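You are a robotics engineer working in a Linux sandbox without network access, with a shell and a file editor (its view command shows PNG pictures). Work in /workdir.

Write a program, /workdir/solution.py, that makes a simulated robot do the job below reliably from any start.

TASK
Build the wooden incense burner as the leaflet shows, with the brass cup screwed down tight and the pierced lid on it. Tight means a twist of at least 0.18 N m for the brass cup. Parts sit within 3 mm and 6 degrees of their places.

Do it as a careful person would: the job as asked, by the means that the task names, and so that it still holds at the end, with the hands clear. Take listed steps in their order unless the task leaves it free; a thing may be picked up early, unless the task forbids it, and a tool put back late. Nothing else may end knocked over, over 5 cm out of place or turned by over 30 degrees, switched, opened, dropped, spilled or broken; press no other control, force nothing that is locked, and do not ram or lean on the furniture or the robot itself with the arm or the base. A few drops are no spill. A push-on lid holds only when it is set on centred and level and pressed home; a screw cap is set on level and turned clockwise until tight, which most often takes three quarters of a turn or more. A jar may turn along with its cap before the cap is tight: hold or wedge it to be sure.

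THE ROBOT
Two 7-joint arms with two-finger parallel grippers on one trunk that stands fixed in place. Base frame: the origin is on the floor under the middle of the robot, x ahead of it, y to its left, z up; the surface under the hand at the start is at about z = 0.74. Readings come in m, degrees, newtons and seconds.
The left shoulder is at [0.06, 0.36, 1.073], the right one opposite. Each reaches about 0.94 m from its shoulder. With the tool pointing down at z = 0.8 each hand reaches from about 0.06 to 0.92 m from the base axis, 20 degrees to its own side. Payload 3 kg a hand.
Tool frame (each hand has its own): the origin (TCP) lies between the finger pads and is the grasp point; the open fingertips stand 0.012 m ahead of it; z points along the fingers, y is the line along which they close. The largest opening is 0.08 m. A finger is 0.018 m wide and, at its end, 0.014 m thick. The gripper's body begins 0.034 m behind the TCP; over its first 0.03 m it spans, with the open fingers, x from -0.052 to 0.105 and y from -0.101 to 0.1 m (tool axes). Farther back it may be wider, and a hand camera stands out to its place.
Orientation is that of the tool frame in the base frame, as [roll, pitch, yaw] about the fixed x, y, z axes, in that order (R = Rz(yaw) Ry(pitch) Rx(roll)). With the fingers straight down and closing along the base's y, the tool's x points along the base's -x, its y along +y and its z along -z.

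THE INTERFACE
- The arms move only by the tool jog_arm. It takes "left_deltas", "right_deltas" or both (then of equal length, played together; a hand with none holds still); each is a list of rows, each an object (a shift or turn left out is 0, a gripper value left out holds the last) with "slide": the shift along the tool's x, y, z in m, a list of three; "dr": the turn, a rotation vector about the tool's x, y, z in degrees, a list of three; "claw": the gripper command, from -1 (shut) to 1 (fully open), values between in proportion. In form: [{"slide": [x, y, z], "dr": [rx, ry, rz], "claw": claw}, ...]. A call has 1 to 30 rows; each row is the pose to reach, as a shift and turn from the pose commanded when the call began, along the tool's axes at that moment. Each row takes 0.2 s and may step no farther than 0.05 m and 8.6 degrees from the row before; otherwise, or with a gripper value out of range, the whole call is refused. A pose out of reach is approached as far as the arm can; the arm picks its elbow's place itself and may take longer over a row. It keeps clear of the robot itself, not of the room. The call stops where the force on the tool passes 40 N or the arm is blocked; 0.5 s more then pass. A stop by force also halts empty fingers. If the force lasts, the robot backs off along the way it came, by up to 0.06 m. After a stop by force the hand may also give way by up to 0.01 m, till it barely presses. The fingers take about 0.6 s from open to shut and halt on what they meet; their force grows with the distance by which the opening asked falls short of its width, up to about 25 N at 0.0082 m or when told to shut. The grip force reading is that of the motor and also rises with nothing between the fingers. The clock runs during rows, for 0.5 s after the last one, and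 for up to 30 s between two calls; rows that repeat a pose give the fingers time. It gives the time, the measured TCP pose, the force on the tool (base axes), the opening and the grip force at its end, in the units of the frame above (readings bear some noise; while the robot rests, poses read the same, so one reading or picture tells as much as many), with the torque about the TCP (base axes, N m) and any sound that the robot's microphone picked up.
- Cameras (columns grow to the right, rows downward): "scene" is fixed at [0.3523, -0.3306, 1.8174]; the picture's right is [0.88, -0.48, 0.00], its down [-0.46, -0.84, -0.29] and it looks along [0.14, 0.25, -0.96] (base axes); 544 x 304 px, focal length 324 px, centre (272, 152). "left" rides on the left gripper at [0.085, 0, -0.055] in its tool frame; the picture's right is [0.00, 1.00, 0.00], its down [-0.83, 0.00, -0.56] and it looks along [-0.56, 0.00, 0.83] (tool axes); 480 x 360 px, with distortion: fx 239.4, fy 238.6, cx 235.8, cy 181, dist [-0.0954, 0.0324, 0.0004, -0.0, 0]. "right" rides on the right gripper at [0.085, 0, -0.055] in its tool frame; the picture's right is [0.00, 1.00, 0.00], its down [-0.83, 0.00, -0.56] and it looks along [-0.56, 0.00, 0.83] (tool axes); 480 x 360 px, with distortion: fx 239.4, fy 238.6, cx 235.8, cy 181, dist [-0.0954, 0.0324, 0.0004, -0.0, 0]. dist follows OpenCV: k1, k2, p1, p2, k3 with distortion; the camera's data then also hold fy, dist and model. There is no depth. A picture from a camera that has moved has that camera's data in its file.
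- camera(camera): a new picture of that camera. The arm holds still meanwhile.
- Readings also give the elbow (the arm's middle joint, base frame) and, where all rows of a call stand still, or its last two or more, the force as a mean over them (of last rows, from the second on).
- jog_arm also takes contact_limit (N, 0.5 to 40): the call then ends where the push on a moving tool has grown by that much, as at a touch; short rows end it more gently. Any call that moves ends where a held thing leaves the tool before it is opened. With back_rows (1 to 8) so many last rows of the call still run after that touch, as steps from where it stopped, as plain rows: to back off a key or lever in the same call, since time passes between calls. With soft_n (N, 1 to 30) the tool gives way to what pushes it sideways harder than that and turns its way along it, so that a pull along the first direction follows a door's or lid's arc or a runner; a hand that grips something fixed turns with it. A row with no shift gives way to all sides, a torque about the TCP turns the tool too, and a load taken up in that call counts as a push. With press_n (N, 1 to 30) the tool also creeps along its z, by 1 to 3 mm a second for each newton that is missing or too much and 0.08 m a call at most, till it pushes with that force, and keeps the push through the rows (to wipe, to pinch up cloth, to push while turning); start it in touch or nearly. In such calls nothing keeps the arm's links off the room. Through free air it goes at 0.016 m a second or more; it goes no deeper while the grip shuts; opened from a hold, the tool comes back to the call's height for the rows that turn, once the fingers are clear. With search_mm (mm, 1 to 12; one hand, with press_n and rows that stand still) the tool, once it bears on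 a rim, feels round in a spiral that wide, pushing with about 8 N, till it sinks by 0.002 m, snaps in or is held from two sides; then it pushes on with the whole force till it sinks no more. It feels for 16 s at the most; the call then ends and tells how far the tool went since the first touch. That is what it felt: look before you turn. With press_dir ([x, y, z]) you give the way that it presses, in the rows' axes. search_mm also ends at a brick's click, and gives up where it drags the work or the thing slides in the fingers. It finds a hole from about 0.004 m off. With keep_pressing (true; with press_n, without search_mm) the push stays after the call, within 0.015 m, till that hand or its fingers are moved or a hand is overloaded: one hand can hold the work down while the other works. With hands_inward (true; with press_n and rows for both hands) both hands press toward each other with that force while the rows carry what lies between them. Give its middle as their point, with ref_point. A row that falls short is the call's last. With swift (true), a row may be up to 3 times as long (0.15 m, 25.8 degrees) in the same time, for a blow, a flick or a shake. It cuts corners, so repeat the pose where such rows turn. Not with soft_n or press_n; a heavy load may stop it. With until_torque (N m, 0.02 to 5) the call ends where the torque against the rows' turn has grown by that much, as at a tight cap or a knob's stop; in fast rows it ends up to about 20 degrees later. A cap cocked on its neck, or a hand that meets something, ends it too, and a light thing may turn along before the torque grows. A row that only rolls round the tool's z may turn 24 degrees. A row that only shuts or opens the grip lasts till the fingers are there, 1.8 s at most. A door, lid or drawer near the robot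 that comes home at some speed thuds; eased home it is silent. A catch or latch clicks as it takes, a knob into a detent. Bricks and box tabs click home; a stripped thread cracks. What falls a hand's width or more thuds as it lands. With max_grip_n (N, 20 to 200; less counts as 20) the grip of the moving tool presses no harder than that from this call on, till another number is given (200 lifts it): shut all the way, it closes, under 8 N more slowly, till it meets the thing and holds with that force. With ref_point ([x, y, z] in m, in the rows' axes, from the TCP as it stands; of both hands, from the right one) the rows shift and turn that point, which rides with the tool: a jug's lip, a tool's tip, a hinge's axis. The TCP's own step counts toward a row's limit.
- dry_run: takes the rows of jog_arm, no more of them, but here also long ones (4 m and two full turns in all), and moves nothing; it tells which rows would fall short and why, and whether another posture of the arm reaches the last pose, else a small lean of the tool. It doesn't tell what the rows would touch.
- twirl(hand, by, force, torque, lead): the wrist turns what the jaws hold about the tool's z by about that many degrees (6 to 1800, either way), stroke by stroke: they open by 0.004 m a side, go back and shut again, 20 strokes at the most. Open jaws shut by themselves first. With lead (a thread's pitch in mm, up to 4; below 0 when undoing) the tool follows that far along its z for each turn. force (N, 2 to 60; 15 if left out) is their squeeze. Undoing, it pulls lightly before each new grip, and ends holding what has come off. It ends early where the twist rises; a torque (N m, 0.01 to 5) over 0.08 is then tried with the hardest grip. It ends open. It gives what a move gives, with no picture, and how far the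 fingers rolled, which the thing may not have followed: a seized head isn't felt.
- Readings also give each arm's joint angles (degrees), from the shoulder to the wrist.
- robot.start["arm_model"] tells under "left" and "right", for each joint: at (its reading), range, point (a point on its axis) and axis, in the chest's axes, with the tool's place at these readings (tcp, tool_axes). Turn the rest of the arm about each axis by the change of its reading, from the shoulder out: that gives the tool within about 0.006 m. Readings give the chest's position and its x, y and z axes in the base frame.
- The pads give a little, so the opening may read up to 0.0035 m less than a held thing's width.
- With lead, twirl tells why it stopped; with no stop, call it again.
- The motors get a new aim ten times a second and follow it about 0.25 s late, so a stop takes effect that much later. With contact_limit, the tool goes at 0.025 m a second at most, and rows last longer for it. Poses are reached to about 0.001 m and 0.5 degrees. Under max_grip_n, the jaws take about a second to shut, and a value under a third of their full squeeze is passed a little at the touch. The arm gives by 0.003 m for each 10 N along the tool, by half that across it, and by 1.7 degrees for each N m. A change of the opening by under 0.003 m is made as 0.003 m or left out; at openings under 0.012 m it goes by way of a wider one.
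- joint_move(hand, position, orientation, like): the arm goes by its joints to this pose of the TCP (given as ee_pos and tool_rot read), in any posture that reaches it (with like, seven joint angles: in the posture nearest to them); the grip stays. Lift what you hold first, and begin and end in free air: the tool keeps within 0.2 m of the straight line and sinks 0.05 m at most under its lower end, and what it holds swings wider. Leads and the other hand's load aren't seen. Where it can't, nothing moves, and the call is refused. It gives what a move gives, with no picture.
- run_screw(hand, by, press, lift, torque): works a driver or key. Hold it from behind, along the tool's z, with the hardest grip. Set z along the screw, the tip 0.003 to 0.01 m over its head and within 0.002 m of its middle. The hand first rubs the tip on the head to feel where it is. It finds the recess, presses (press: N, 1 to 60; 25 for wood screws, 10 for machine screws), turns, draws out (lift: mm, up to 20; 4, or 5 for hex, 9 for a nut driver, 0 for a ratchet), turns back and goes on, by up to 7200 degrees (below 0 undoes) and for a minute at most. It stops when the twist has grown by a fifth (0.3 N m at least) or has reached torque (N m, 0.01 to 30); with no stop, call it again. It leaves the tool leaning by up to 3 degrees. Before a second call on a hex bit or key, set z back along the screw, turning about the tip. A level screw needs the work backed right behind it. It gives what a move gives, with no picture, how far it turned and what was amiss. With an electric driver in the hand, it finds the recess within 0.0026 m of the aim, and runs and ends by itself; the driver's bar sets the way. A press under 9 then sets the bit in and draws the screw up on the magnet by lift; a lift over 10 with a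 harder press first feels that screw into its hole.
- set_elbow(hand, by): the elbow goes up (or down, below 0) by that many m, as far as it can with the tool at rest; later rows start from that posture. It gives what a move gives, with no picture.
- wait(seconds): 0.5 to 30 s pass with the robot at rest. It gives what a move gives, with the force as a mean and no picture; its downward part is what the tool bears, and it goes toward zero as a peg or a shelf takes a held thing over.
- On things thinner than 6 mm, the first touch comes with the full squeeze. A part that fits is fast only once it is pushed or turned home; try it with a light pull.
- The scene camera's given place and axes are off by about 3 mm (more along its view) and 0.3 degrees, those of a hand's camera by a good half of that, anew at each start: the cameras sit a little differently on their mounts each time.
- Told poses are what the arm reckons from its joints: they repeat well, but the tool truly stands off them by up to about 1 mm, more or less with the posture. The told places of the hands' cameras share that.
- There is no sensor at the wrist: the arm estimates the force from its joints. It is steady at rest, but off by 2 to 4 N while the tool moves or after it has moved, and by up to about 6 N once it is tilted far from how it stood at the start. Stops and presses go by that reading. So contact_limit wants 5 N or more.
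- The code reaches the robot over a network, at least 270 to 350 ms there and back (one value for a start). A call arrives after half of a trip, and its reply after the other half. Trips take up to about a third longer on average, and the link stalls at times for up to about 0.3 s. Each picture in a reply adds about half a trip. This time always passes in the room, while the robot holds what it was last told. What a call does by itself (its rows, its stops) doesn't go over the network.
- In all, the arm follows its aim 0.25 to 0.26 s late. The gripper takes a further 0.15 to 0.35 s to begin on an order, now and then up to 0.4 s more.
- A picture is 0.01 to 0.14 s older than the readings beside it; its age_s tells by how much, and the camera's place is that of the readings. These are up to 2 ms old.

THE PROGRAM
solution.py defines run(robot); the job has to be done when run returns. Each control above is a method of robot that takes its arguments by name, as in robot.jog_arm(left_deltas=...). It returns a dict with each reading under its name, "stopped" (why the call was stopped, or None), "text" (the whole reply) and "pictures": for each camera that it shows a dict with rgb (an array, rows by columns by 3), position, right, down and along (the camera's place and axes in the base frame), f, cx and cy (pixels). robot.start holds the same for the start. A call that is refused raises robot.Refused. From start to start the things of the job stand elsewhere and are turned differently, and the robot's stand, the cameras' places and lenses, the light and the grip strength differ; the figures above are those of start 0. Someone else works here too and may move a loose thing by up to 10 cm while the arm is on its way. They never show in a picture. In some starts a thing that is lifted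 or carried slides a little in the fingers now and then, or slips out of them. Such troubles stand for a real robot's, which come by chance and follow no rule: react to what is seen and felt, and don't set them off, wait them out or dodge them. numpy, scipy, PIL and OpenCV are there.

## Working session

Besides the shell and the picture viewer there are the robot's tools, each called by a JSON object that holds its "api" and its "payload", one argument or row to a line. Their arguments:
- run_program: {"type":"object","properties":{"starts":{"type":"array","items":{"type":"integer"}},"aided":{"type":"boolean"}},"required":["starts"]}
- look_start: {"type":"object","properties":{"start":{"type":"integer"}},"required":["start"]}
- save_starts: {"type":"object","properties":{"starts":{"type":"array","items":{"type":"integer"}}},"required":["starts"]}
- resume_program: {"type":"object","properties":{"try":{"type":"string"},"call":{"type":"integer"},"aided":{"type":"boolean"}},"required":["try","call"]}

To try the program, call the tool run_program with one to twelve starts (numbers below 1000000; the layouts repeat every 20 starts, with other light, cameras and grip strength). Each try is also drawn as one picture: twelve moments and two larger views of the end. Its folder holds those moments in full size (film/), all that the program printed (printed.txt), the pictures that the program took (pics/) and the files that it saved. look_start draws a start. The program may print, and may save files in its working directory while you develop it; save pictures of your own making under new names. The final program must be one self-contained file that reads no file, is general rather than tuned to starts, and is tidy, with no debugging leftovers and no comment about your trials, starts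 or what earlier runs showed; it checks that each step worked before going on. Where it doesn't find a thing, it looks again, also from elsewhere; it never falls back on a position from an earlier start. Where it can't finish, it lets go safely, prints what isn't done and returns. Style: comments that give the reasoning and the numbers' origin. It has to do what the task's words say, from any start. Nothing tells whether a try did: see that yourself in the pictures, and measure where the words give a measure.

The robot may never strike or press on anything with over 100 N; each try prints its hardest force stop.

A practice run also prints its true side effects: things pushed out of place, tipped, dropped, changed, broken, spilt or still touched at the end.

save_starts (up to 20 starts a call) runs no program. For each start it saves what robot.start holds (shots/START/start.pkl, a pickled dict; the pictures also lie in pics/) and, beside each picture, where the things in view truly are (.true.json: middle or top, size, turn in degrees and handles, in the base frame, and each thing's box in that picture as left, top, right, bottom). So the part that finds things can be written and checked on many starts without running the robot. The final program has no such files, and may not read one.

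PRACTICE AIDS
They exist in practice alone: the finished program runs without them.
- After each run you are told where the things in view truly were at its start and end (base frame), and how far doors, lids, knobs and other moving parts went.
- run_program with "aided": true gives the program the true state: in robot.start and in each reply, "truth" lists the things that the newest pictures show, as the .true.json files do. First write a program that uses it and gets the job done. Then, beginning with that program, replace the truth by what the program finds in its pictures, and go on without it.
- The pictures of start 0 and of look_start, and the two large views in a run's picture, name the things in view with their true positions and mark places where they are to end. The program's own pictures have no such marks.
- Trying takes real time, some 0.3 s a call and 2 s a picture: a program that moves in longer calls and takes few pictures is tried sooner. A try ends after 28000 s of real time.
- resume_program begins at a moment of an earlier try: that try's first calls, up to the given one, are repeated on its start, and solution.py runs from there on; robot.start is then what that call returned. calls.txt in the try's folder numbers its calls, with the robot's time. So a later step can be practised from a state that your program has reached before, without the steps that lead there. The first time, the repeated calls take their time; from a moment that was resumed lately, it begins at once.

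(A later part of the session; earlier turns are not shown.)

{"api": "run_program", "payload": {
  "starts": [300,301,302,303,304,305,306,307,308,309]
}}

```text
start 300: the program ran to its end; ended at 628 s after 386 calls; force stops 0; side effects: none; picture: runs/055_start300/film.png
truly, at the start (base frame, m): burner foot middle [0.532, -0.096, 0.806], turned 93.0 degrees; brass pillar middle [0.559, 0.22, 0.791], turned -124.0 degrees; brass pillar middle [0.533, 0.182, 0.791], turned -124.0 degrees; brass pillar middle [0.508, 0.144, 0.791], turned -124.0 degrees; brass pillar middle [0.482, 0.106, 0.791], turned -124.0 degrees; burner crown middle [0.663, -0.283, 0.77], turned -142.0 degrees; pierced lid middle [0.436, -0.282, 0.766], turned -97.0 degrees; brass cup middle [0.577, -0.483, 0.766], turned 106.0 degrees; pillar rack middle [0.52, 0.163, 0.753], turned -124.0 degrees; leaflet middle [0.872, 0.051, 0.873], turned -85.0 degrees
truly, at the end (base frame, m): burner foot middle [0.534, -0.094, 0.806], turned 77.0 degrees; brass pillar middle [0.513, -0.061, 0.821], turned -135.0 degrees; brass pillar middle [0.501, -0.116, 0.821], turned 180.0 degrees; brass pillar middle [0.555, -0.128, 0.821], turned -134.0 degrees; brass pillar middle [0.568, -0.074, 0.821], turned 180.0 degrees; burner crown middle [0.534, -0.095, 0.876], turned -103.0 degrees; pierced lid middle [0.535, -0.094, 0.932], turned -124.0 degrees; brass cup middle [0.534, -0.094, 0.887], turned 127.0 degrees
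Setback: the part slipped out of the fingers.
The incense burner is built.

start 301: the program ran to its end; ended at 553 s after 338 calls; force stops 0; side effects: none; picture: runs/055_start301/film.png
truly, at the start (base frame, m): burner foot middle [0.652, 0.058, 0.806], turned 19.0 degrees; brass pillar middle [0.536, 0.351, 0.791], turned -80.0 degrees; brass pillar middle [0.544, 0.306, 0.791], turned -80.0 degrees; brass pillar middle [0.552, 0.261, 0.791], turned -80.0 degrees; brass pillar middle [0.56, 0.215, 0.791], turned -80.0 degrees; burner crown middle [0.593, -0.209, 0.77], turned -70.0 degrees; pierced lid middle [0.636, -0.336, 0.766], turned -69.0 degrees; brass cup middle [0.637, -0.423, 0.766], turned -58.0 degrees; pillar rack middle [0.548, 0.283, 0.753], turned -80.0 degrees; leaflet middle [0.859, 0.094, 0.873], turned -94.0 degrees
truly, at the end (base frame, m): burner foot middle [0.658, 0.056, 0.806], turned 15.0 degrees; brass pillar middle [0.623, 0.076, 0.821], turned -108.0 degrees; brass pillar middle [0.638, 0.022, 0.821], turned -153.0 degrees; burner crown middle [0.658, 0.056, 0.876], turned 15.0 degrees; pierced lid middle [0.658, 0.056, 0.932], turned -99.0 degrees; brass cup middle [0.658, 0.056, 0.887], turned -79.0 degrees; pillar rack middle [0.548, 0.283, 0.753], turned -80.0 degrees
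The incense burner is built.

start 302: the program ran to its end; ended at 609 s after 367 calls; force stops 0; side effects: none; picture: runs/055_start302/film.png
truly, at the start (base frame, m): burner foot middle [0.642, 0.001, 0.806], turned 160.0 degrees; brass pillar middle [0.639, 0.33, 0.791], turned -99.0 degrees; brass pillar middle [0.632, 0.284, 0.791], turned -99.0 degrees; brass pillar middle [0.624, 0.239, 0.791], turned -99.0 degrees; brass pillar middle [0.617, 0.193, 0.791], turned -99.0 degrees; burner crown middle [0.388, -0.008, 0.77], turned 9.0 degrees; pierced lid middle [0.628, -0.382, 0.766], turned -83.0 degrees; brass cup middle [0.64, -0.239, 0.766], turned -143.0 degrees; pillar rack middle [0.628, 0.261, 0.753], turned -99.0 degrees; leaflet middle [0.874, -0.093, 0.873], turned -90.0 degrees
truly, at the end (base frame, m): burner foot middle [0.642, 0.0, 0.806], turned 150.0 degrees; brass pillar middle [0.632, 0.038, 0.821], turned -106.0 degrees; brass pillar middle [0.603, -0.011, 0.821], turned -61.0 degrees; brass pillar middle [0.652, -0.039, 0.821], turned -100.0 degrees; burner crown middle [0.642, -0.001, 0.876], turned 60.0 degrees; pierced lid middle [0.642, 0.0, 0.932], turned -116.0 degrees; brass cup middle [0.642, 0.0, 0.887], turned -168.0 degrees; pillar rack middle [0.627, 0.261, 0.753], turned -99.0 degrees
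Setback: the pillar has slid in the fingers.
The incense burner is built.

start 303: the program ran to its end; ended at 580 s after 354 calls; force stops 0; side effects: none; picture: runs/055_start303/film.png
truly, at the start (base frame, m): burner foot middle [0.53, -0.019, 0.806], turned 80.0 degrees; brass pillar middle [0.677, 0.256, 0.791], turned -97.0 degrees; brass pillar middle [0.671, 0.21, 0.791], turned -97.0 degrees; brass pillar middle [0.665, 0.165, 0.791], turned -97.0 degrees; brass pillar middle [0.659, 0.119, 0.791], turned -97.0 degrees; burner crown middle [0.596, -0.209, 0.77], turned 45.0 degrees; pierced lid middle [0.74, -0.434, 0.766], turned -55.0 degrees; brass cup middle [0.599, -0.346, 0.766], turned -167.0 degrees; pillar rack middle [0.668, 0.188, 0.753], turned -97.0 degrees
truly, at the end (base frame, m): burner foot middle [0.533, -0.017, 0.806], turned 76.0 degrees; brass pillar middle [0.512, 0.017, 0.821], turned -94.0 degrees; brass pillar middle [0.499, -0.038, 0.821], turned 178.0 degrees; brass pillar middle [0.567, 0.003, 0.821], turned -91.0 degrees; brass pillar middle [0.553, -0.051, 0.821], turned -137.0 degrees; burner crown middle [0.533, -0.017, 0.876], turned 76.0 degrees; pierced lid middle [0.533, -0.016, 0.932], turned -68.0 degrees; brass cup middle [0.533, -0.017, 0.887], turned -144.0 degrees
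Setback: the cup isn't where it was.
The incense burner is built.

start 304: the program ran to its end; ended at 550 s after 335 calls; force stops 0; side effects: none; picture: runs/055_start304/film.png
truly, at the start (base frame, m): burner foot middle [0.627, 0.072, 0.806], turned 21.0 degrees; brass pillar middle [0.532, 0.339, 0.791], turned -82.0 degrees; brass pillar middle [0.538, 0.294, 0.791], turned -82.0 degrees; brass pillar middle [0.545, 0.248, 0.791], turned -82.0 degrees; brass pillar middle [0.552, 0.203, 0.791], turned -82.0 degrees; burner crown middle [0.649, -0.152, 0.77], turned 97.0 degrees; pierced lid middle [0.402, -0.091, 0.766], turned 109.0 degrees; brass cup middle [0.654, -0.32, 0.766], turned -40.0 degrees; pillar rack middle [0.542, 0.271, 0.753], turned -82.0 degrees
truly, at the end (base frame, m): burner foot middle [0.632, 0.072, 0.806], turned 14.0 degrees; burner crown middle [0.632, 0.072, 0.876], turned 104.0 degrees; pierced lid middle [0.632, 0.072, 0.932], turned 85.0 degrees; brass cup middle [0.632, 0.072, 0.887], turned -49.0 degrees; pillar rack middle [0.542, 0.271, 0.753], turned -82.0 degrees
The incense burner is built.

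start 305: the program ran to its end; ended at 923 s after 518 calls; force stops 0; side effects: none; picture: runs/055_start305/film.png
truly, at the start (base frame, m): burner foot middle [0.52, 0.033, 0.806], turned 152.0 degrees; brass pillar middle [0.66, 0.332, 0.791], turned -94.0 degrees; brass pillar middle [0.656, 0.286, 0.791], turned -94.0 degrees; brass pillar middle [0.653, 0.24, 0.791], turned -94.0 degrees; brass pillar middle [0.65, 0.194, 0.791], turned -94.0 degrees; burner crown middle [0.636, -0.223, 0.77], turned 86.0 degrees; pierced lid middle [0.66, -0.098, 0.766], turned 96.0 degrees; brass cup middle [0.649, 0.042, 0.766], turned 94.0 degrees; pillar rack middle [0.655, 0.263, 0.753], turned -94.0 degrees; leaflet middle [0.837, 0.129, 0.873], turned -97.0 degrees
truly, at the end (base frame, m): burner foot middle [0.526, 0.028, 0.806], turned 134.0 degrees; brass pillar middle [0.487, 0.029, 0.821], turned -78.0 degrees; brass pillar middle [0.525, -0.012, 0.821], turned -124.0 degrees; burner crown middle [0.527, 0.028, 0.876], turned 133.0 degrees; pierced lid middle [0.527, 0.028, 0.932], turned -25.0 degrees; brass cup middle [0.526, 0.028, 0.887], turned 114.0 degrees; pillar rack middle [0.655, 0.263, 0.753], turned -94.0 degrees
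Setback: the part slipped out of the fingers.
Setback: the part slipped out of the fingers.
Setback: the part slipped out of the fingers.
The incense burner is built.

start 306: the program ran to its end; ended at 644 s after 393 calls; force stops 0; side effects: none; picture: runs/055_start306/film.png
truly, at the start (base frame, m): burner foot middle [0.489, 0.129, 0.806], turned 159.0 degrees; brass pillar middle [0.643, 0.402, 0.791], turned -91.0 degrees; brass pillar middle [0.642, 0.356, 0.791], turned -91.0 degrees; brass pillar middle [0.641, 0.31, 0.791], turned -91.0 degrees; brass pillar middle [0.64, 0.264, 0.791], turned -91.0 degrees; burner crown middle [0.578, -0.109, 0.77], turned 136.0 degrees; pierced lid middle [0.434, -0.281, 0.766], turned 33.0 degrees; brass cup middle [0.753, -0.148, 0.766], turned -170.0 degrees; pillar rack middle [0.642, 0.333, 0.753], turned -91.0 degrees
truly, at the end (base frame, m): burner foot middle [0.49, 0.131, 0.806], turned 144.0 degrees; brass pillar middle [0.484, 0.17, 0.821], turned -107.0 degrees; brass pillar middle [0.451, 0.124, 0.821], turned -69.0 degrees; brass pillar middle [0.529, 0.137, 0.821], turned -49.0 degrees; brass pillar middle [0.497, 0.092, 0.821], turned -159.0 degrees; burner crown middle [0.49, 0.131, 0.876], turned 144.0 degrees; pierced lid middle [0.491, 0.131, 0.932], turned 17.0 degrees; brass cup middle [0.49, 0.131, 0.887], turned 151.0 degrees; pillar rack middle [0.642, 0.333, 0.753], turned -91.0 degrees
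Setback: the pillar has slid in the fingers.
The incense burner is built.

start 307: the program ran to its end; ended at 551 s after 338 calls; force stops 0; side effects: none; picture: runs/055_start307/film.png
truly, at the start (base frame, m): burner foot middle [0.531, 0.045, 0.806], turned 3.0 degrees; brass pillar middle [0.685, 0.344, 0.791], turned -98.0 degrees; brass pillar middle [0.679, 0.299, 0.791], turned -98.0 degrees; brass pillar middle [0.673, 0.253, 0.791], turned -98.0 degrees; brass pillar middle [0.667, 0.208, 0.791], turned -98.0 degrees; burner crown middle [0.573, -0.17, 0.77], turned 145.0 degrees; pierced lid middle [0.792, -0.332, 0.766], turned 12.0 degrees; brass cup middle [0.708, -0.193, 0.766], turned 121.0 degrees; pillar rack middle [0.676, 0.276, 0.753], turned -98.0 degrees; leaflet middle [0.899, -0.041, 0.873], turned -91.0 degrees
truly, at the end (base frame, m): burner foot middle [0.531, 0.047, 0.806], turned -4.0 degrees; brass pillar middle [0.506, 0.077, 0.821], turned -126.0 degrees; brass pillar middle [0.502, 0.021, 0.821], turned -175.0 degrees; brass pillar middle [0.561, 0.072, 0.821], turned -82.0 degrees; brass pillar middle [0.557, 0.016, 0.821], turned -128.0 degrees; burner crown middle [0.531, 0.047, 0.876], turned 175.0 degrees; pierced lid middle [0.531, 0.048, 0.932], turned 1.0 degrees; brass cup middle [0.531, 0.047, 0.887], turned 111.0 degrees; pillar rack middle [0.676, 0.276, 0.753], turned -98.0 degrees
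The incense burner is built.

start 308: the program ran to its end; ended at 573 s after 354 calls; force stops 0; side effects: none; picture: runs/055_start308/film.png
truly, at the start (base frame, m): burner foot middle [0.675, -0.105, 0.806], turned 79.0 degrees; brass pillar middle [0.649, 0.15, 0.791], turned -125.0 degrees; brass pillar middle [0.622, 0.112, 0.791], turned -125.0 degrees; brass pillar middle [0.596, 0.074, 0.791], turned -125.0 degrees; brass pillar middle [0.57, 0.036, 0.791], turned -125.0 degrees; burner crown middle [0.434, -0.174, 0.77], turned 124.0 degrees; pierced lid middle [0.557, -0.491, 0.766], turned -58.0 degrees; brass cup middle [0.706, -0.266, 0.766], turned -131.0 degrees; pillar rack middle [0.609, 0.093, 0.753], turned -125.0 degrees
truly, at the end (base frame, m): burner foot middle [0.677, -0.105, 0.806], turned 65.0 degrees; brass pillar middle [0.64, -0.118, 0.821], turned -56.0 degrees; brass pillar middle [0.663, -0.068, 0.821], turned -149.0 degrees; brass pillar middle [0.692, -0.142, 0.821], turned -82.0 degrees; brass pillar middle [0.715, -0.091, 0.821], turned -89.0 degrees; burner crown middle [0.678, -0.105, 0.876], turned 65.0 degrees; pierced lid middle [0.678, -0.104, 0.932], turned -77.0 degrees; brass cup middle [0.677, -0.105, 0.887], turned -177.0 degrees
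The incense burner is built.

start 309: the program ran to its end; ended at 559 s after 345 calls; force stops 0; side effects: none; picture: runs/055_start309/film.png
truly, at the start (base frame, m): burner foot middle [0.384, -0.058, 0.806], turned -105.0 degrees; brass pillar middle [0.552, 0.338, 0.791], turned -82.0 degrees; brass pillar middle [0.559, 0.292, 0.791], turned -82.0 degrees; brass pillar middle [0.565, 0.247, 0.791], turned -82.0 degrees; brass pillar middle [0.572, 0.201, 0.791], turned -82.0 degrees; burner crown middle [0.607, -0.112, 0.77], turned -75.0 degrees; pierced lid middle [0.616, -0.365, 0.766], turned 155.0 degrees; brass cup middle [0.524, -0.257, 0.766], turned -77.0 degrees; pillar rack middle [0.562, 0.27, 0.753], turned -82.0 degrees; leaflet middle [0.811, -0.032, 0.873], turned -85.0 degrees
truly, at the end (base frame, m): burner foot middle [0.385, -0.054, 0.806], turned -113.0 degrees; brass pillar middle [0.371, -0.017, 0.821], turned -100.0 degrees; brass pillar middle [0.348, -0.068, 0.821], turned 170.0 degrees; brass pillar middle [0.422, -0.039, 0.821], turned -100.0 degrees; brass pillar middle [0.399, -0.091, 0.821], turned -145.0 degrees; burner crown middle [0.385, -0.054, 0.876], turned -23.0 degrees; pierced lid middle [0.385, -0.053, 0.932], turned 113.0 degrees; brass cup middle [0.385, -0.054, 0.887], turned -96.0 degrees; pillar rack middle [0.562, 0.27, 0.753], turned -82.0 degrees
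The incense burner is built.
```

View /workdir/runs/055_start304/film.png

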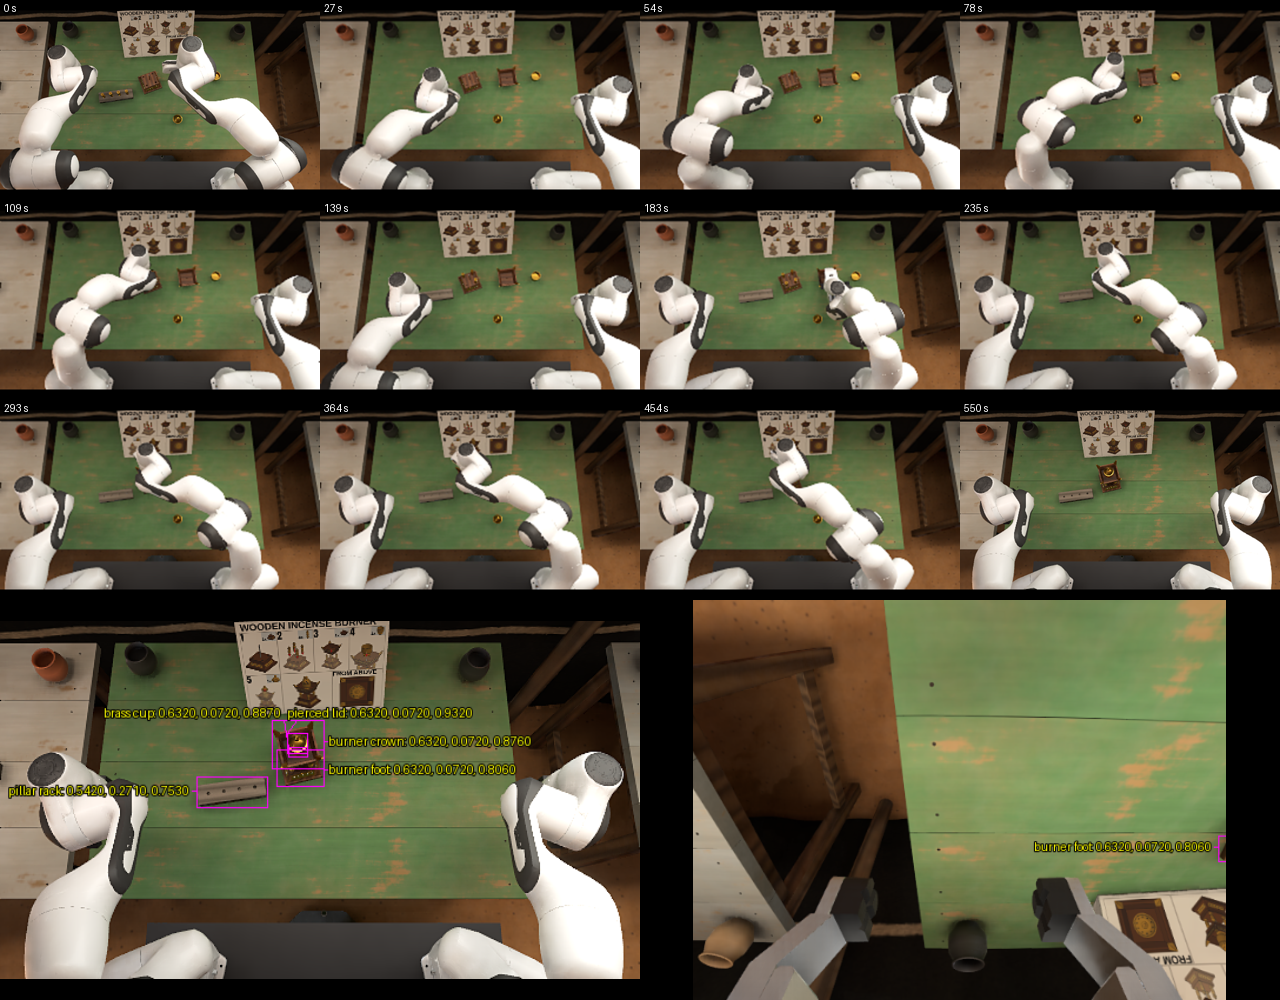

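```bash
cd /workdir && cp solution.py solution_final_v1.py && ls runs/055_start304 runs/055_start304/film; ls runs/055_start304/pics | tail -8; tail -5 runs/055_start304/calls.txt | cut -c1-200
```

```text
runs/055_start304:
calls.txt
film
film.png
pics
printed.txt
solution.py

runs/055_start304/film:
00_0s.png
01_27s.png
02_54s.png
03_78s.png
04_109s.png
05_139s.png
06_183s.png
07_235s.png
08_293s.png
09_364s.png
10_454s.png
11_550s.png
370_left.json
370_left.png
372_left.json
372_left.png
374_left.json
374_left.png
377_left.json
377_left.png
331 541.7 s camera
332 543.9 s jog_arm
333 545.5 s jog_arm
334 545.9 s camera
335 549.7 s jog_arm
```

{"api": "run_program", "payload": {
  "starts": [310,311,312,313,314,315,316,317,318,319]
}}

```text
start 310: the program ran to its end; ended at 578 s after 356 calls; force stops 0; side effects: none; picture: runs/056_start310/film.png
truly, at the start (base frame, m): burner foot middle [0.519, -0.16, 0.806], turned -48.0 degrees; brass pillar middle [0.594, 0.19, 0.791], turned -82.0 degrees; brass pillar middle [0.6, 0.144, 0.791], turned -82.0 degrees; brass pillar middle [0.606, 0.099, 0.791], turned -82.0 degrees; brass pillar middle [0.613, 0.053, 0.791], turned -82.0 degrees; burner crown middle [0.452, 0.139, 0.77], turned 57.0 degrees; pierced lid middle [0.778, -0.317, 0.766], turned 156.0 degrees; brass cup middle [0.4, -0.318, 0.766], turned -20.0 degrees; pillar rack middle [0.603, 0.121, 0.753], turned -82.0 degrees; leaflet middle [0.836, -0.022, 0.873], turned -84.0 degrees
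truly, at the end (base frame, m): burner foot middle [0.527, -0.154, 0.806], turned -65.0 degrees; brass pillar middle [0.54, -0.117, 0.821], turned -143.0 degrees; brass pillar middle [0.49, -0.14, 0.821], turned -97.0 degrees; brass pillar middle [0.513, -0.19, 0.821], turned -142.0 degrees; brass pillar middle [0.564, -0.167, 0.821], turned -123.0 degrees; burner crown middle [0.527, -0.154, 0.876], turned 25.0 degrees; brass cup middle [0.527, -0.154, 0.887], turned -33.0 degrees
The incense burner is built.

start 311: the program ran to its end; ended at 553 s after 340 calls; force stops 0; side effects: none; picture: runs/056_start311/film.png
truly, at the start (base frame, m): burner foot middle [0.64, 0.052, 0.806], turned -43.0 degrees; brass pillar middle [0.714, 0.331, 0.791], turned -86.0 degrees; brass pillar middle [0.718, 0.285, 0.791], turned -86.0 degrees; brass pillar middle [0.722, 0.239, 0.791], turned -86.0 degrees; brass pillar middle [0.725, 0.193, 0.791], turned -86.0 degrees; burner crown middle [0.574, -0.131, 0.77], turned -102.0 degrees; pierced lid middle [0.799, -0.399, 0.766], turned -174.0 degrees; brass cup middle [0.648, -0.272, 0.766], turned -17.0 degrees; pillar rack middle [0.72, 0.262, 0.753], turned -86.0 degrees
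truly, at the end (base frame, m): burner foot middle [0.64, 0.055, 0.806], turned -57.0 degrees; brass pillar middle [0.602, 0.063, 0.821], turned -89.0 degrees; brass pillar middle [0.649, 0.094, 0.821], turned -135.0 degrees; brass pillar middle [0.632, 0.017, 0.821], turned -152.0 degrees; brass pillar middle [0.679, 0.048, 0.821], turned -88.0 degrees; burner crown middle [0.64, 0.055, 0.876], turned -147.0 degrees; pierced lid middle [0.641, 0.056, 0.932], turned 162.0 degrees; brass cup middle [0.64, 0.055, 0.887], turned -23.0 degrees
The incense burner is built.

start 312: the program ran to its end; ended at 1238 s after 587 calls; force stops 0; side effects: burner pillar on the floor; burner pillar on the floor; picture: runs/056_start312/film.png
truly, at the start (base frame, m): burner foot middle [0.531, 0.079, 0.806], turned 76.0 degrees; brass pillar middle [0.629, 0.347, 0.791], turned -64.0 degrees; brass pillar middle [0.649, 0.306, 0.791], turned -64.0 degrees; brass pillar middle [0.669, 0.264, 0.791], turned -64.0 degrees; brass pillar middle [0.69, 0.223, 0.791], turned -64.0 degrees; burner crown middle [0.53, -0.191, 0.77], turned 127.0 degrees; pierced lid middle [0.659, -0.163, 0.766], turned 169.0 degrees; brass cup middle [0.565, -0.042, 0.766], turned -89.0 degrees; pillar rack middle [0.659, 0.285, 0.753], turned -64.0 degrees; leaflet middle [0.86, 0.151, 0.873], turned -87.0 degrees
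truly, at the end (base frame, m): burner foot middle [0.569, 0.049, 0.806], turned 81.0 degrees; brass pillar middle [0.601, 0.072, 0.821], turned -40.0 degrees; brass pillar middle [0.592, 0.017, 0.821], turned -49.0 degrees; burner crown middle [0.53, -0.191, 0.77], turned 127.0 degrees; pierced lid middle [0.659, -0.163, 0.766], turned 169.0 degrees; brass cup middle [0.565, -0.042, 0.766], turned -89.0 degrees; pillar rack middle [0.659, 0.285, 0.753], turned -64.0 degrees
Setback: the pillar has slid in the fingers.
Setback: the part slipped out of the fingers.
Setback: the part slipped out of the fingers.
Setback: the part slipped out of the fingers.
Setback: the pillar isn't where it was.
Setback: the part slipped out of the fingers.
Setback: the pillar isn't where it seemed to be.
Setback: the pillar is nowhere to be seen.
Setback: the pillar isn't where it seemed to be.
Setback: the pillar isn't where it seemed to be.
Setback: the pillar isn't where it seemed to be.
Setback: the pillar isn't where it seemed to be.
Setback: the pillar isn't where it seemed to be.
Setback: the pillar isn't where it seemed to be.
Setback: the pillar is nowhere to be seen.
Setback: the pillar isn't where it seemed to be.
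Not done: pillar, pillar, crown, cup, screwing, lid.

start 313: the program ran to its end; ended at 186 s after 122 calls; force stops 0; side effects: burner pillar is still touched; picture: runs/056_start313/film.png
truly, at the start (base frame, m): burner foot middle [0.626, -0.01, 0.806], turned 71.0 degrees; brass pillar middle [0.431, 0.301, 0.791], turned -93.0 degrees; brass pillar middle [0.429, 0.255, 0.791], turned -93.0 degrees; brass pillar middle [0.427, 0.209, 0.791], turned -93.0 degrees; burner crown middle [0.352, -0.086, 0.77], turned 108.0 degrees; pierced lid middle [0.504, -0.255, 0.766], turned -55.0 degrees; brass cup middle [0.285, -0.298, 0.766], turned -46.0 degrees; pillar rack middle [0.428, 0.232, 0.753], turned -93.0 degrees; leaflet middle [0.824, -0.039, 0.873], turned -91.0 degrees; clay pot middle [0.91, 0.52, 0.786], turned -90.0 degrees
truly, at the end (base frame, m): burner foot middle [0.626, -0.01, 0.806], turned 71.0 degrees; brass pillar middle [0.422, 0.5, 1.014], turned -49.0 degrees; brass pillar middle [0.591, -0.028, 0.821], turned -51.0 degrees; brass pillar middle [0.644, -0.046, 0.821], turned -96.0 degrees; brass pillar middle [0.662, 0.008, 0.821], turned -76.0 degrees; burner crown middle [0.352, -0.086, 0.77], turned 108.0 degrees; pierced lid middle [0.504, -0.255, 0.766], turned -55.0 degrees; brass cup middle [0.285, -0.298, 0.766], turned -46.0 degrees; pillar rack middle [0.428, 0.232, 0.753], turned -93.0 degrees
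Setback: the pillar has slid in the fingers.
Setback: there is no room to set the pillar down.
Setback: there is no room to set the pillar down.
Setback: there is no room to set the pillar down.
Setback: there is no room to set the pillar down.
Setback: there is no room to set the pillar down.
Setback: there is no room to set the pillar down.
Setback: there is no room to set the pillar down.
Setback: there is no room to set the pillar down.
Setback: there is no room to set the pillar down.
Setback: there is no room to set the pillar down.
Setback: there is no room to set the pillar down.
Setback: there is no room to set the pillar down.
Setback: there is no room to set the pillar down.
Setback: there is no room to set the pillar down.
Setback: there is no room to set the pillar down.
Setback: there is no room to set the pillar down.
Setback: there is no room to set the pillar down.
Setback: there is no room to set the pillar down.
Setback: there is no room to set the pillar down.
Not done: pillar, crown, cup, screwing, lid.

start 314: the program ran to its end; ended at 553 s after 340 calls; force stops 0; side effects: none; picture: runs/056_start314/film.png
truly, at the start (base frame, m): burner foot middle [0.618, 0.013, 0.806], turned -13.0 degrees; brass pillar middle [0.633, 0.323, 0.791], turned -103.0 degrees; brass pillar middle [0.622, 0.279, 0.791], turned -103.0 degrees; brass pillar middle [0.611, 0.234, 0.791], turned -103.0 degrees; brass pillar middle [0.601, 0.189, 0.791], turned -103.0 degrees; burner crown middle [0.63, -0.197, 0.77], turned -117.0 degrees; pierced lid middle [0.622, -0.329, 0.766], turned 6.0 degrees; brass cup middle [0.61, -0.415, 0.766], turned 11.0 degrees; pillar rack middle [0.617, 0.256, 0.753], turned -103.0 degrees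; leaflet middle [0.902, -0.094, 0.873], turned -96.0 degrees
truly, at the end (base frame, m): burner foot middle [0.621, 0.017, 0.806], turned -18.0 degrees; brass pillar middle [0.603, 0.052, 0.821], turned -97.0 degrees; brass pillar middle [0.639, -0.018, 0.821], turned -137.0 degrees; brass pillar middle [0.586, -0.001, 0.821], turned -49.0 degrees; brass pillar middle [0.656, 0.035, 0.821], turned -139.0 degrees; burner crown middle [0.621, 0.016, 0.876], turned -109.0 degrees; pierced lid middle [0.621, 0.016, 0.932], turned -24.0 degrees; brass cup middle [0.621, 0.017, 0.887], turned 15.0 degrees; pillar rack middle [0.617, 0.256, 0.753], turned -103.0 degrees
The incense burner is built.

start 315: the program ran to its end; ended at 537 s after 341 calls; force stops 0; side effects: none; picture: runs/056_start315/film.png
truly, at the start (base frame, m): burner foot middle [0.662, -0.049, 0.806], turned 155.0 degrees; brass pillar middle [0.439, 0.163, 0.791], turned -65.0 degrees; brass pillar middle [0.458, 0.121, 0.791], turned -65.0 degrees; brass pillar middle [0.477, 0.08, 0.791], turned -65.0 degrees; brass pillar middle [0.496, 0.038, 0.791], turned -65.0 degrees; burner crown middle [0.649, -0.247, 0.77], turned -103.0 degrees; pierced lid middle [0.522, -0.407, 0.766], turned -146.0 degrees; brass cup middle [0.672, -0.413, 0.766], turned -67.0 degrees; pillar rack middle [0.467, 0.101, 0.753], turned -65.0 degrees
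truly, at the end (base frame, m): burner foot middle [0.664, -0.053, 0.806], turned 141.0 degrees; brass pillar middle [0.624, -0.057, 0.821], turned -97.0 degrees; brass pillar middle [0.668, -0.092, 0.821], turned -52.0 degrees; brass pillar middle [0.661, -0.014, 0.821], turned -52.0 degrees; brass pillar middle [0.704, -0.049, 0.821], turned -97.0 degrees; burner crown middle [0.664, -0.053, 0.876], turned -129.0 degrees
The incense burner is built.

start 316: the program ran to its end; ended at 553 s after 346 calls; force stops 0; side effects: none; picture: runs/056_start316/film.png
truly, at the start (base frame, m): burner foot middle [0.505, 0.09, 0.806], turned -174.0 degrees; brass pillar middle [0.576, 0.354, 0.791], turned -72.0 degrees; brass pillar middle [0.591, 0.311, 0.791], turned -72.0 degrees; brass pillar middle [0.605, 0.267, 0.791], turned -72.0 degrees; brass pillar middle [0.619, 0.223, 0.791], turned -72.0 degrees; burner crown middle [0.39, -0.187, 0.77], turned 70.0 degrees; pierced lid middle [0.543, -0.247, 0.766], turned -97.0 degrees; brass cup middle [0.675, -0.245, 0.766], turned -13.0 degrees; pillar rack middle [0.598, 0.289, 0.753], turned -72.0 degrees; leaflet middle [0.84, 0.084, 0.873], turned -88.0 degrees
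truly, at the end (base frame, m): burner foot middle [0.507, 0.093, 0.806], turned 177.0 degrees; brass pillar middle [0.48, 0.123, 0.821], turned -125.0 degrees; brass pillar middle [0.477, 0.067, 0.821], turned -164.0 degrees; brass pillar middle [0.536, 0.119, 0.821], turned -80.0 degrees; brass pillar middle [0.533, 0.064, 0.821], turned -126.0 degrees; burner crown middle [0.506, 0.093, 0.876], turned 177.0 degrees; pierced lid middle [0.506, 0.094, 0.932], turned -111.0 degrees; brass cup middle [0.507, 0.093, 0.887], turned -2.0 degrees; pillar rack middle [0.598, 0.289, 0.753], turned -72.0 degrees
The incense burner is built.

start 317: the program ran to its end; ended at 595 s after 363 calls; force stops 0; side effects: none; picture: runs/056_start317/film.png
truly, at the start (base frame, m): burner foot middle [0.461, 0.072, 0.806], turned 98.0 degrees; brass pillar middle [0.477, 0.343, 0.791], turned -113.0 degrees; brass pillar middle [0.459, 0.301, 0.791], turned -113.0 degrees; brass pillar middle [0.441, 0.258, 0.791], turned -113.0 degrees; brass pillar middle [0.424, 0.216, 0.791], turned -113.0 degrees; burner crown middle [0.379, -0.212, 0.77], turned 172.0 degrees; pierced lid middle [0.516, -0.378, 0.766], turned 14.0 degrees; brass cup middle [0.532, -0.173, 0.766], turned -162.0 degrees; pillar rack middle [0.45, 0.28, 0.753], turned -113.0 degrees; leaflet middle [0.708, 0.073, 0.873], turned -94.0 degrees
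truly, at the end (base frame, m): burner foot middle [0.464, 0.075, 0.806], turned 81.0 degrees; brass pillar middle [0.441, 0.107, 0.821], turned 158.0 degrees; brass pillar middle [0.432, 0.052, 0.821], turned -179.0 degrees; brass pillar middle [0.496, 0.098, 0.821], turned -129.0 degrees; brass pillar middle [0.487, 0.043, 0.821], turned -131.0 degrees; burner crown middle [0.464, 0.075, 0.876], turned -99.0 degrees; pierced lid middle [0.464, 0.076, 0.932], turned -10.0 degrees; brass cup middle [0.464, 0.075, 0.887], turned -171.0 degrees; pillar rack middle [0.45, 0.28, 0.753], turned -113.0 degrees
The incense burner is built.

start 318: the program ran to its end; ended at 576 s after 347 calls; force stops 0; side effects: none; picture: runs/056_start318/film.png
truly, at the start (base frame, m): burner foot middle [0.406, 0.093, 0.806], turned -2.0 degrees; brass pillar middle [0.436, 0.354, 0.791], turned -78.0 degrees; brass pillar middle [0.446, 0.309, 0.791], turned -78.0 degrees; brass pillar middle [0.456, 0.264, 0.791], turned -78.0 degrees; brass pillar middle [0.465, 0.219, 0.791], turned -78.0 degrees; burner crown middle [0.341, -0.087, 0.77], turned -161.0 degrees; pierced lid middle [0.545, -0.252, 0.766], turned -105.0 degrees; brass cup middle [0.595, -0.003, 0.766], turned 48.0 degrees; pillar rack middle [0.451, 0.286, 0.753], turned -78.0 degrees; leaflet middle [0.81, 0.075, 0.873], turned -91.0 degrees
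truly, at the end (base frame, m): burner foot middle [0.411, 0.096, 0.806], turned -22.0 degrees; brass pillar middle [0.396, 0.132, 0.821], turned -100.0 degrees; brass pillar middle [0.447, 0.111, 0.821], turned -100.0 degrees; brass pillar middle [0.426, 0.059, 0.821], turned -145.0 degrees; burner crown middle [0.411, 0.096, 0.876], turned 157.0 degrees; pierced lid middle [0.412, 0.096, 0.932], turned -96.0 degrees; brass cup middle [0.411, 0.096, 0.887], turned 11.0 degrees; pillar rack middle [0.451, 0.286, 0.753], turned -78.0 degrees
The incense burner is built.

start 319: the program ran to its end; ended at 551 s after 347 calls; force stops 0; side effects: none; picture: runs/056_start319/film.png
truly, at the start (base frame, m): burner foot middle [0.616, -0.179, 0.806], turned -78.0 degrees; brass pillar middle [0.54, 0.184, 0.791], turned -68.0 degrees; brass pillar middle [0.558, 0.142, 0.791], turned -68.0 degrees; brass pillar middle [0.575, 0.099, 0.791], turned -68.0 degrees; brass pillar middle [0.592, 0.056, 0.791], turned -68.0 degrees; burner crown middle [0.434, -0.223, 0.77], turned 46.0 degrees; pierced lid middle [0.728, -0.38, 0.766], turned 21.0 degrees; brass cup middle [0.605, -0.299, 0.766], turned 120.0 degrees; pillar rack middle [0.566, 0.12, 0.753], turned -68.0 degrees
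truly, at the end (base frame, m): burner foot middle [0.62, -0.18, 0.806], turned -83.0 degrees; brass pillar middle [0.596, -0.21, 0.821], turned -96.0 degrees; brass pillar middle [0.589, -0.155, 0.821], turned -141.0 degrees; brass pillar middle [0.651, -0.204, 0.821], turned -141.0 degrees; brass pillar middle [0.645, -0.149, 0.821], turned -96.0 degrees; burner crown middle [0.621, -0.18, 0.876], turned 6.0 degrees; pierced lid middle [0.621, -0.179, 0.932], turned -5.0 degrees; brass cup middle [0.62, -0.18, 0.887], turned 17.0 degrees
The incense burner is built.
```

```bash
cd /workdir && ls runs/055_start304/pics | grep png | tr '\n' ' '; cat runs/055_start304/pics/377_left.json | head -c 900
```

```text
000_left.png 000_right.png 000_scene.png 003_right.png 008_left.png 012_left.png 021_left.png 024_left.png 026_left.png 030_left.png 035_left.png 039_left.png 048_left.png 051_left.png 053_left.png 057_left.png 062_left.png 065_left.png 074_left.png 077_left.png 079_left.png 081_left.png 084_left.png 087_left.png 092_left.png 096_left.png 104_left.png 107_left.png 109_left.png 112_left.png 116_left.png 122_right.png 125_right.png 133_right.png 135_right.png 138_right.png 141_right.png 146_right.png 149_right.png 157_right.png 159_right.png 162_right.png 165_right.png 168_right.png 194_right.png 219_right.png 244_right.png 269_right.png 293_right.png 318_right.png 335_right.png 351_right.png 352_right.png 359_left.png 362_left.png 370_left.png 372_left.png 374_left.png 377_left.png {"position": [0.6429, 0.1538, 1.0417], "right": [0.9888, -0.149, 0.002], "down": [-0.1243, -0.8175, 0.5624], "along": [-0.0822, -0.5564, -0.8269], "f": 239.4, "cx": 235.8, "cy": 181.0, "fy": 238.6, "dist": [-0.0954, 0.0324, 0.0004, -0.0, 0], "model": "radial", "age_s": 0.021}
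```

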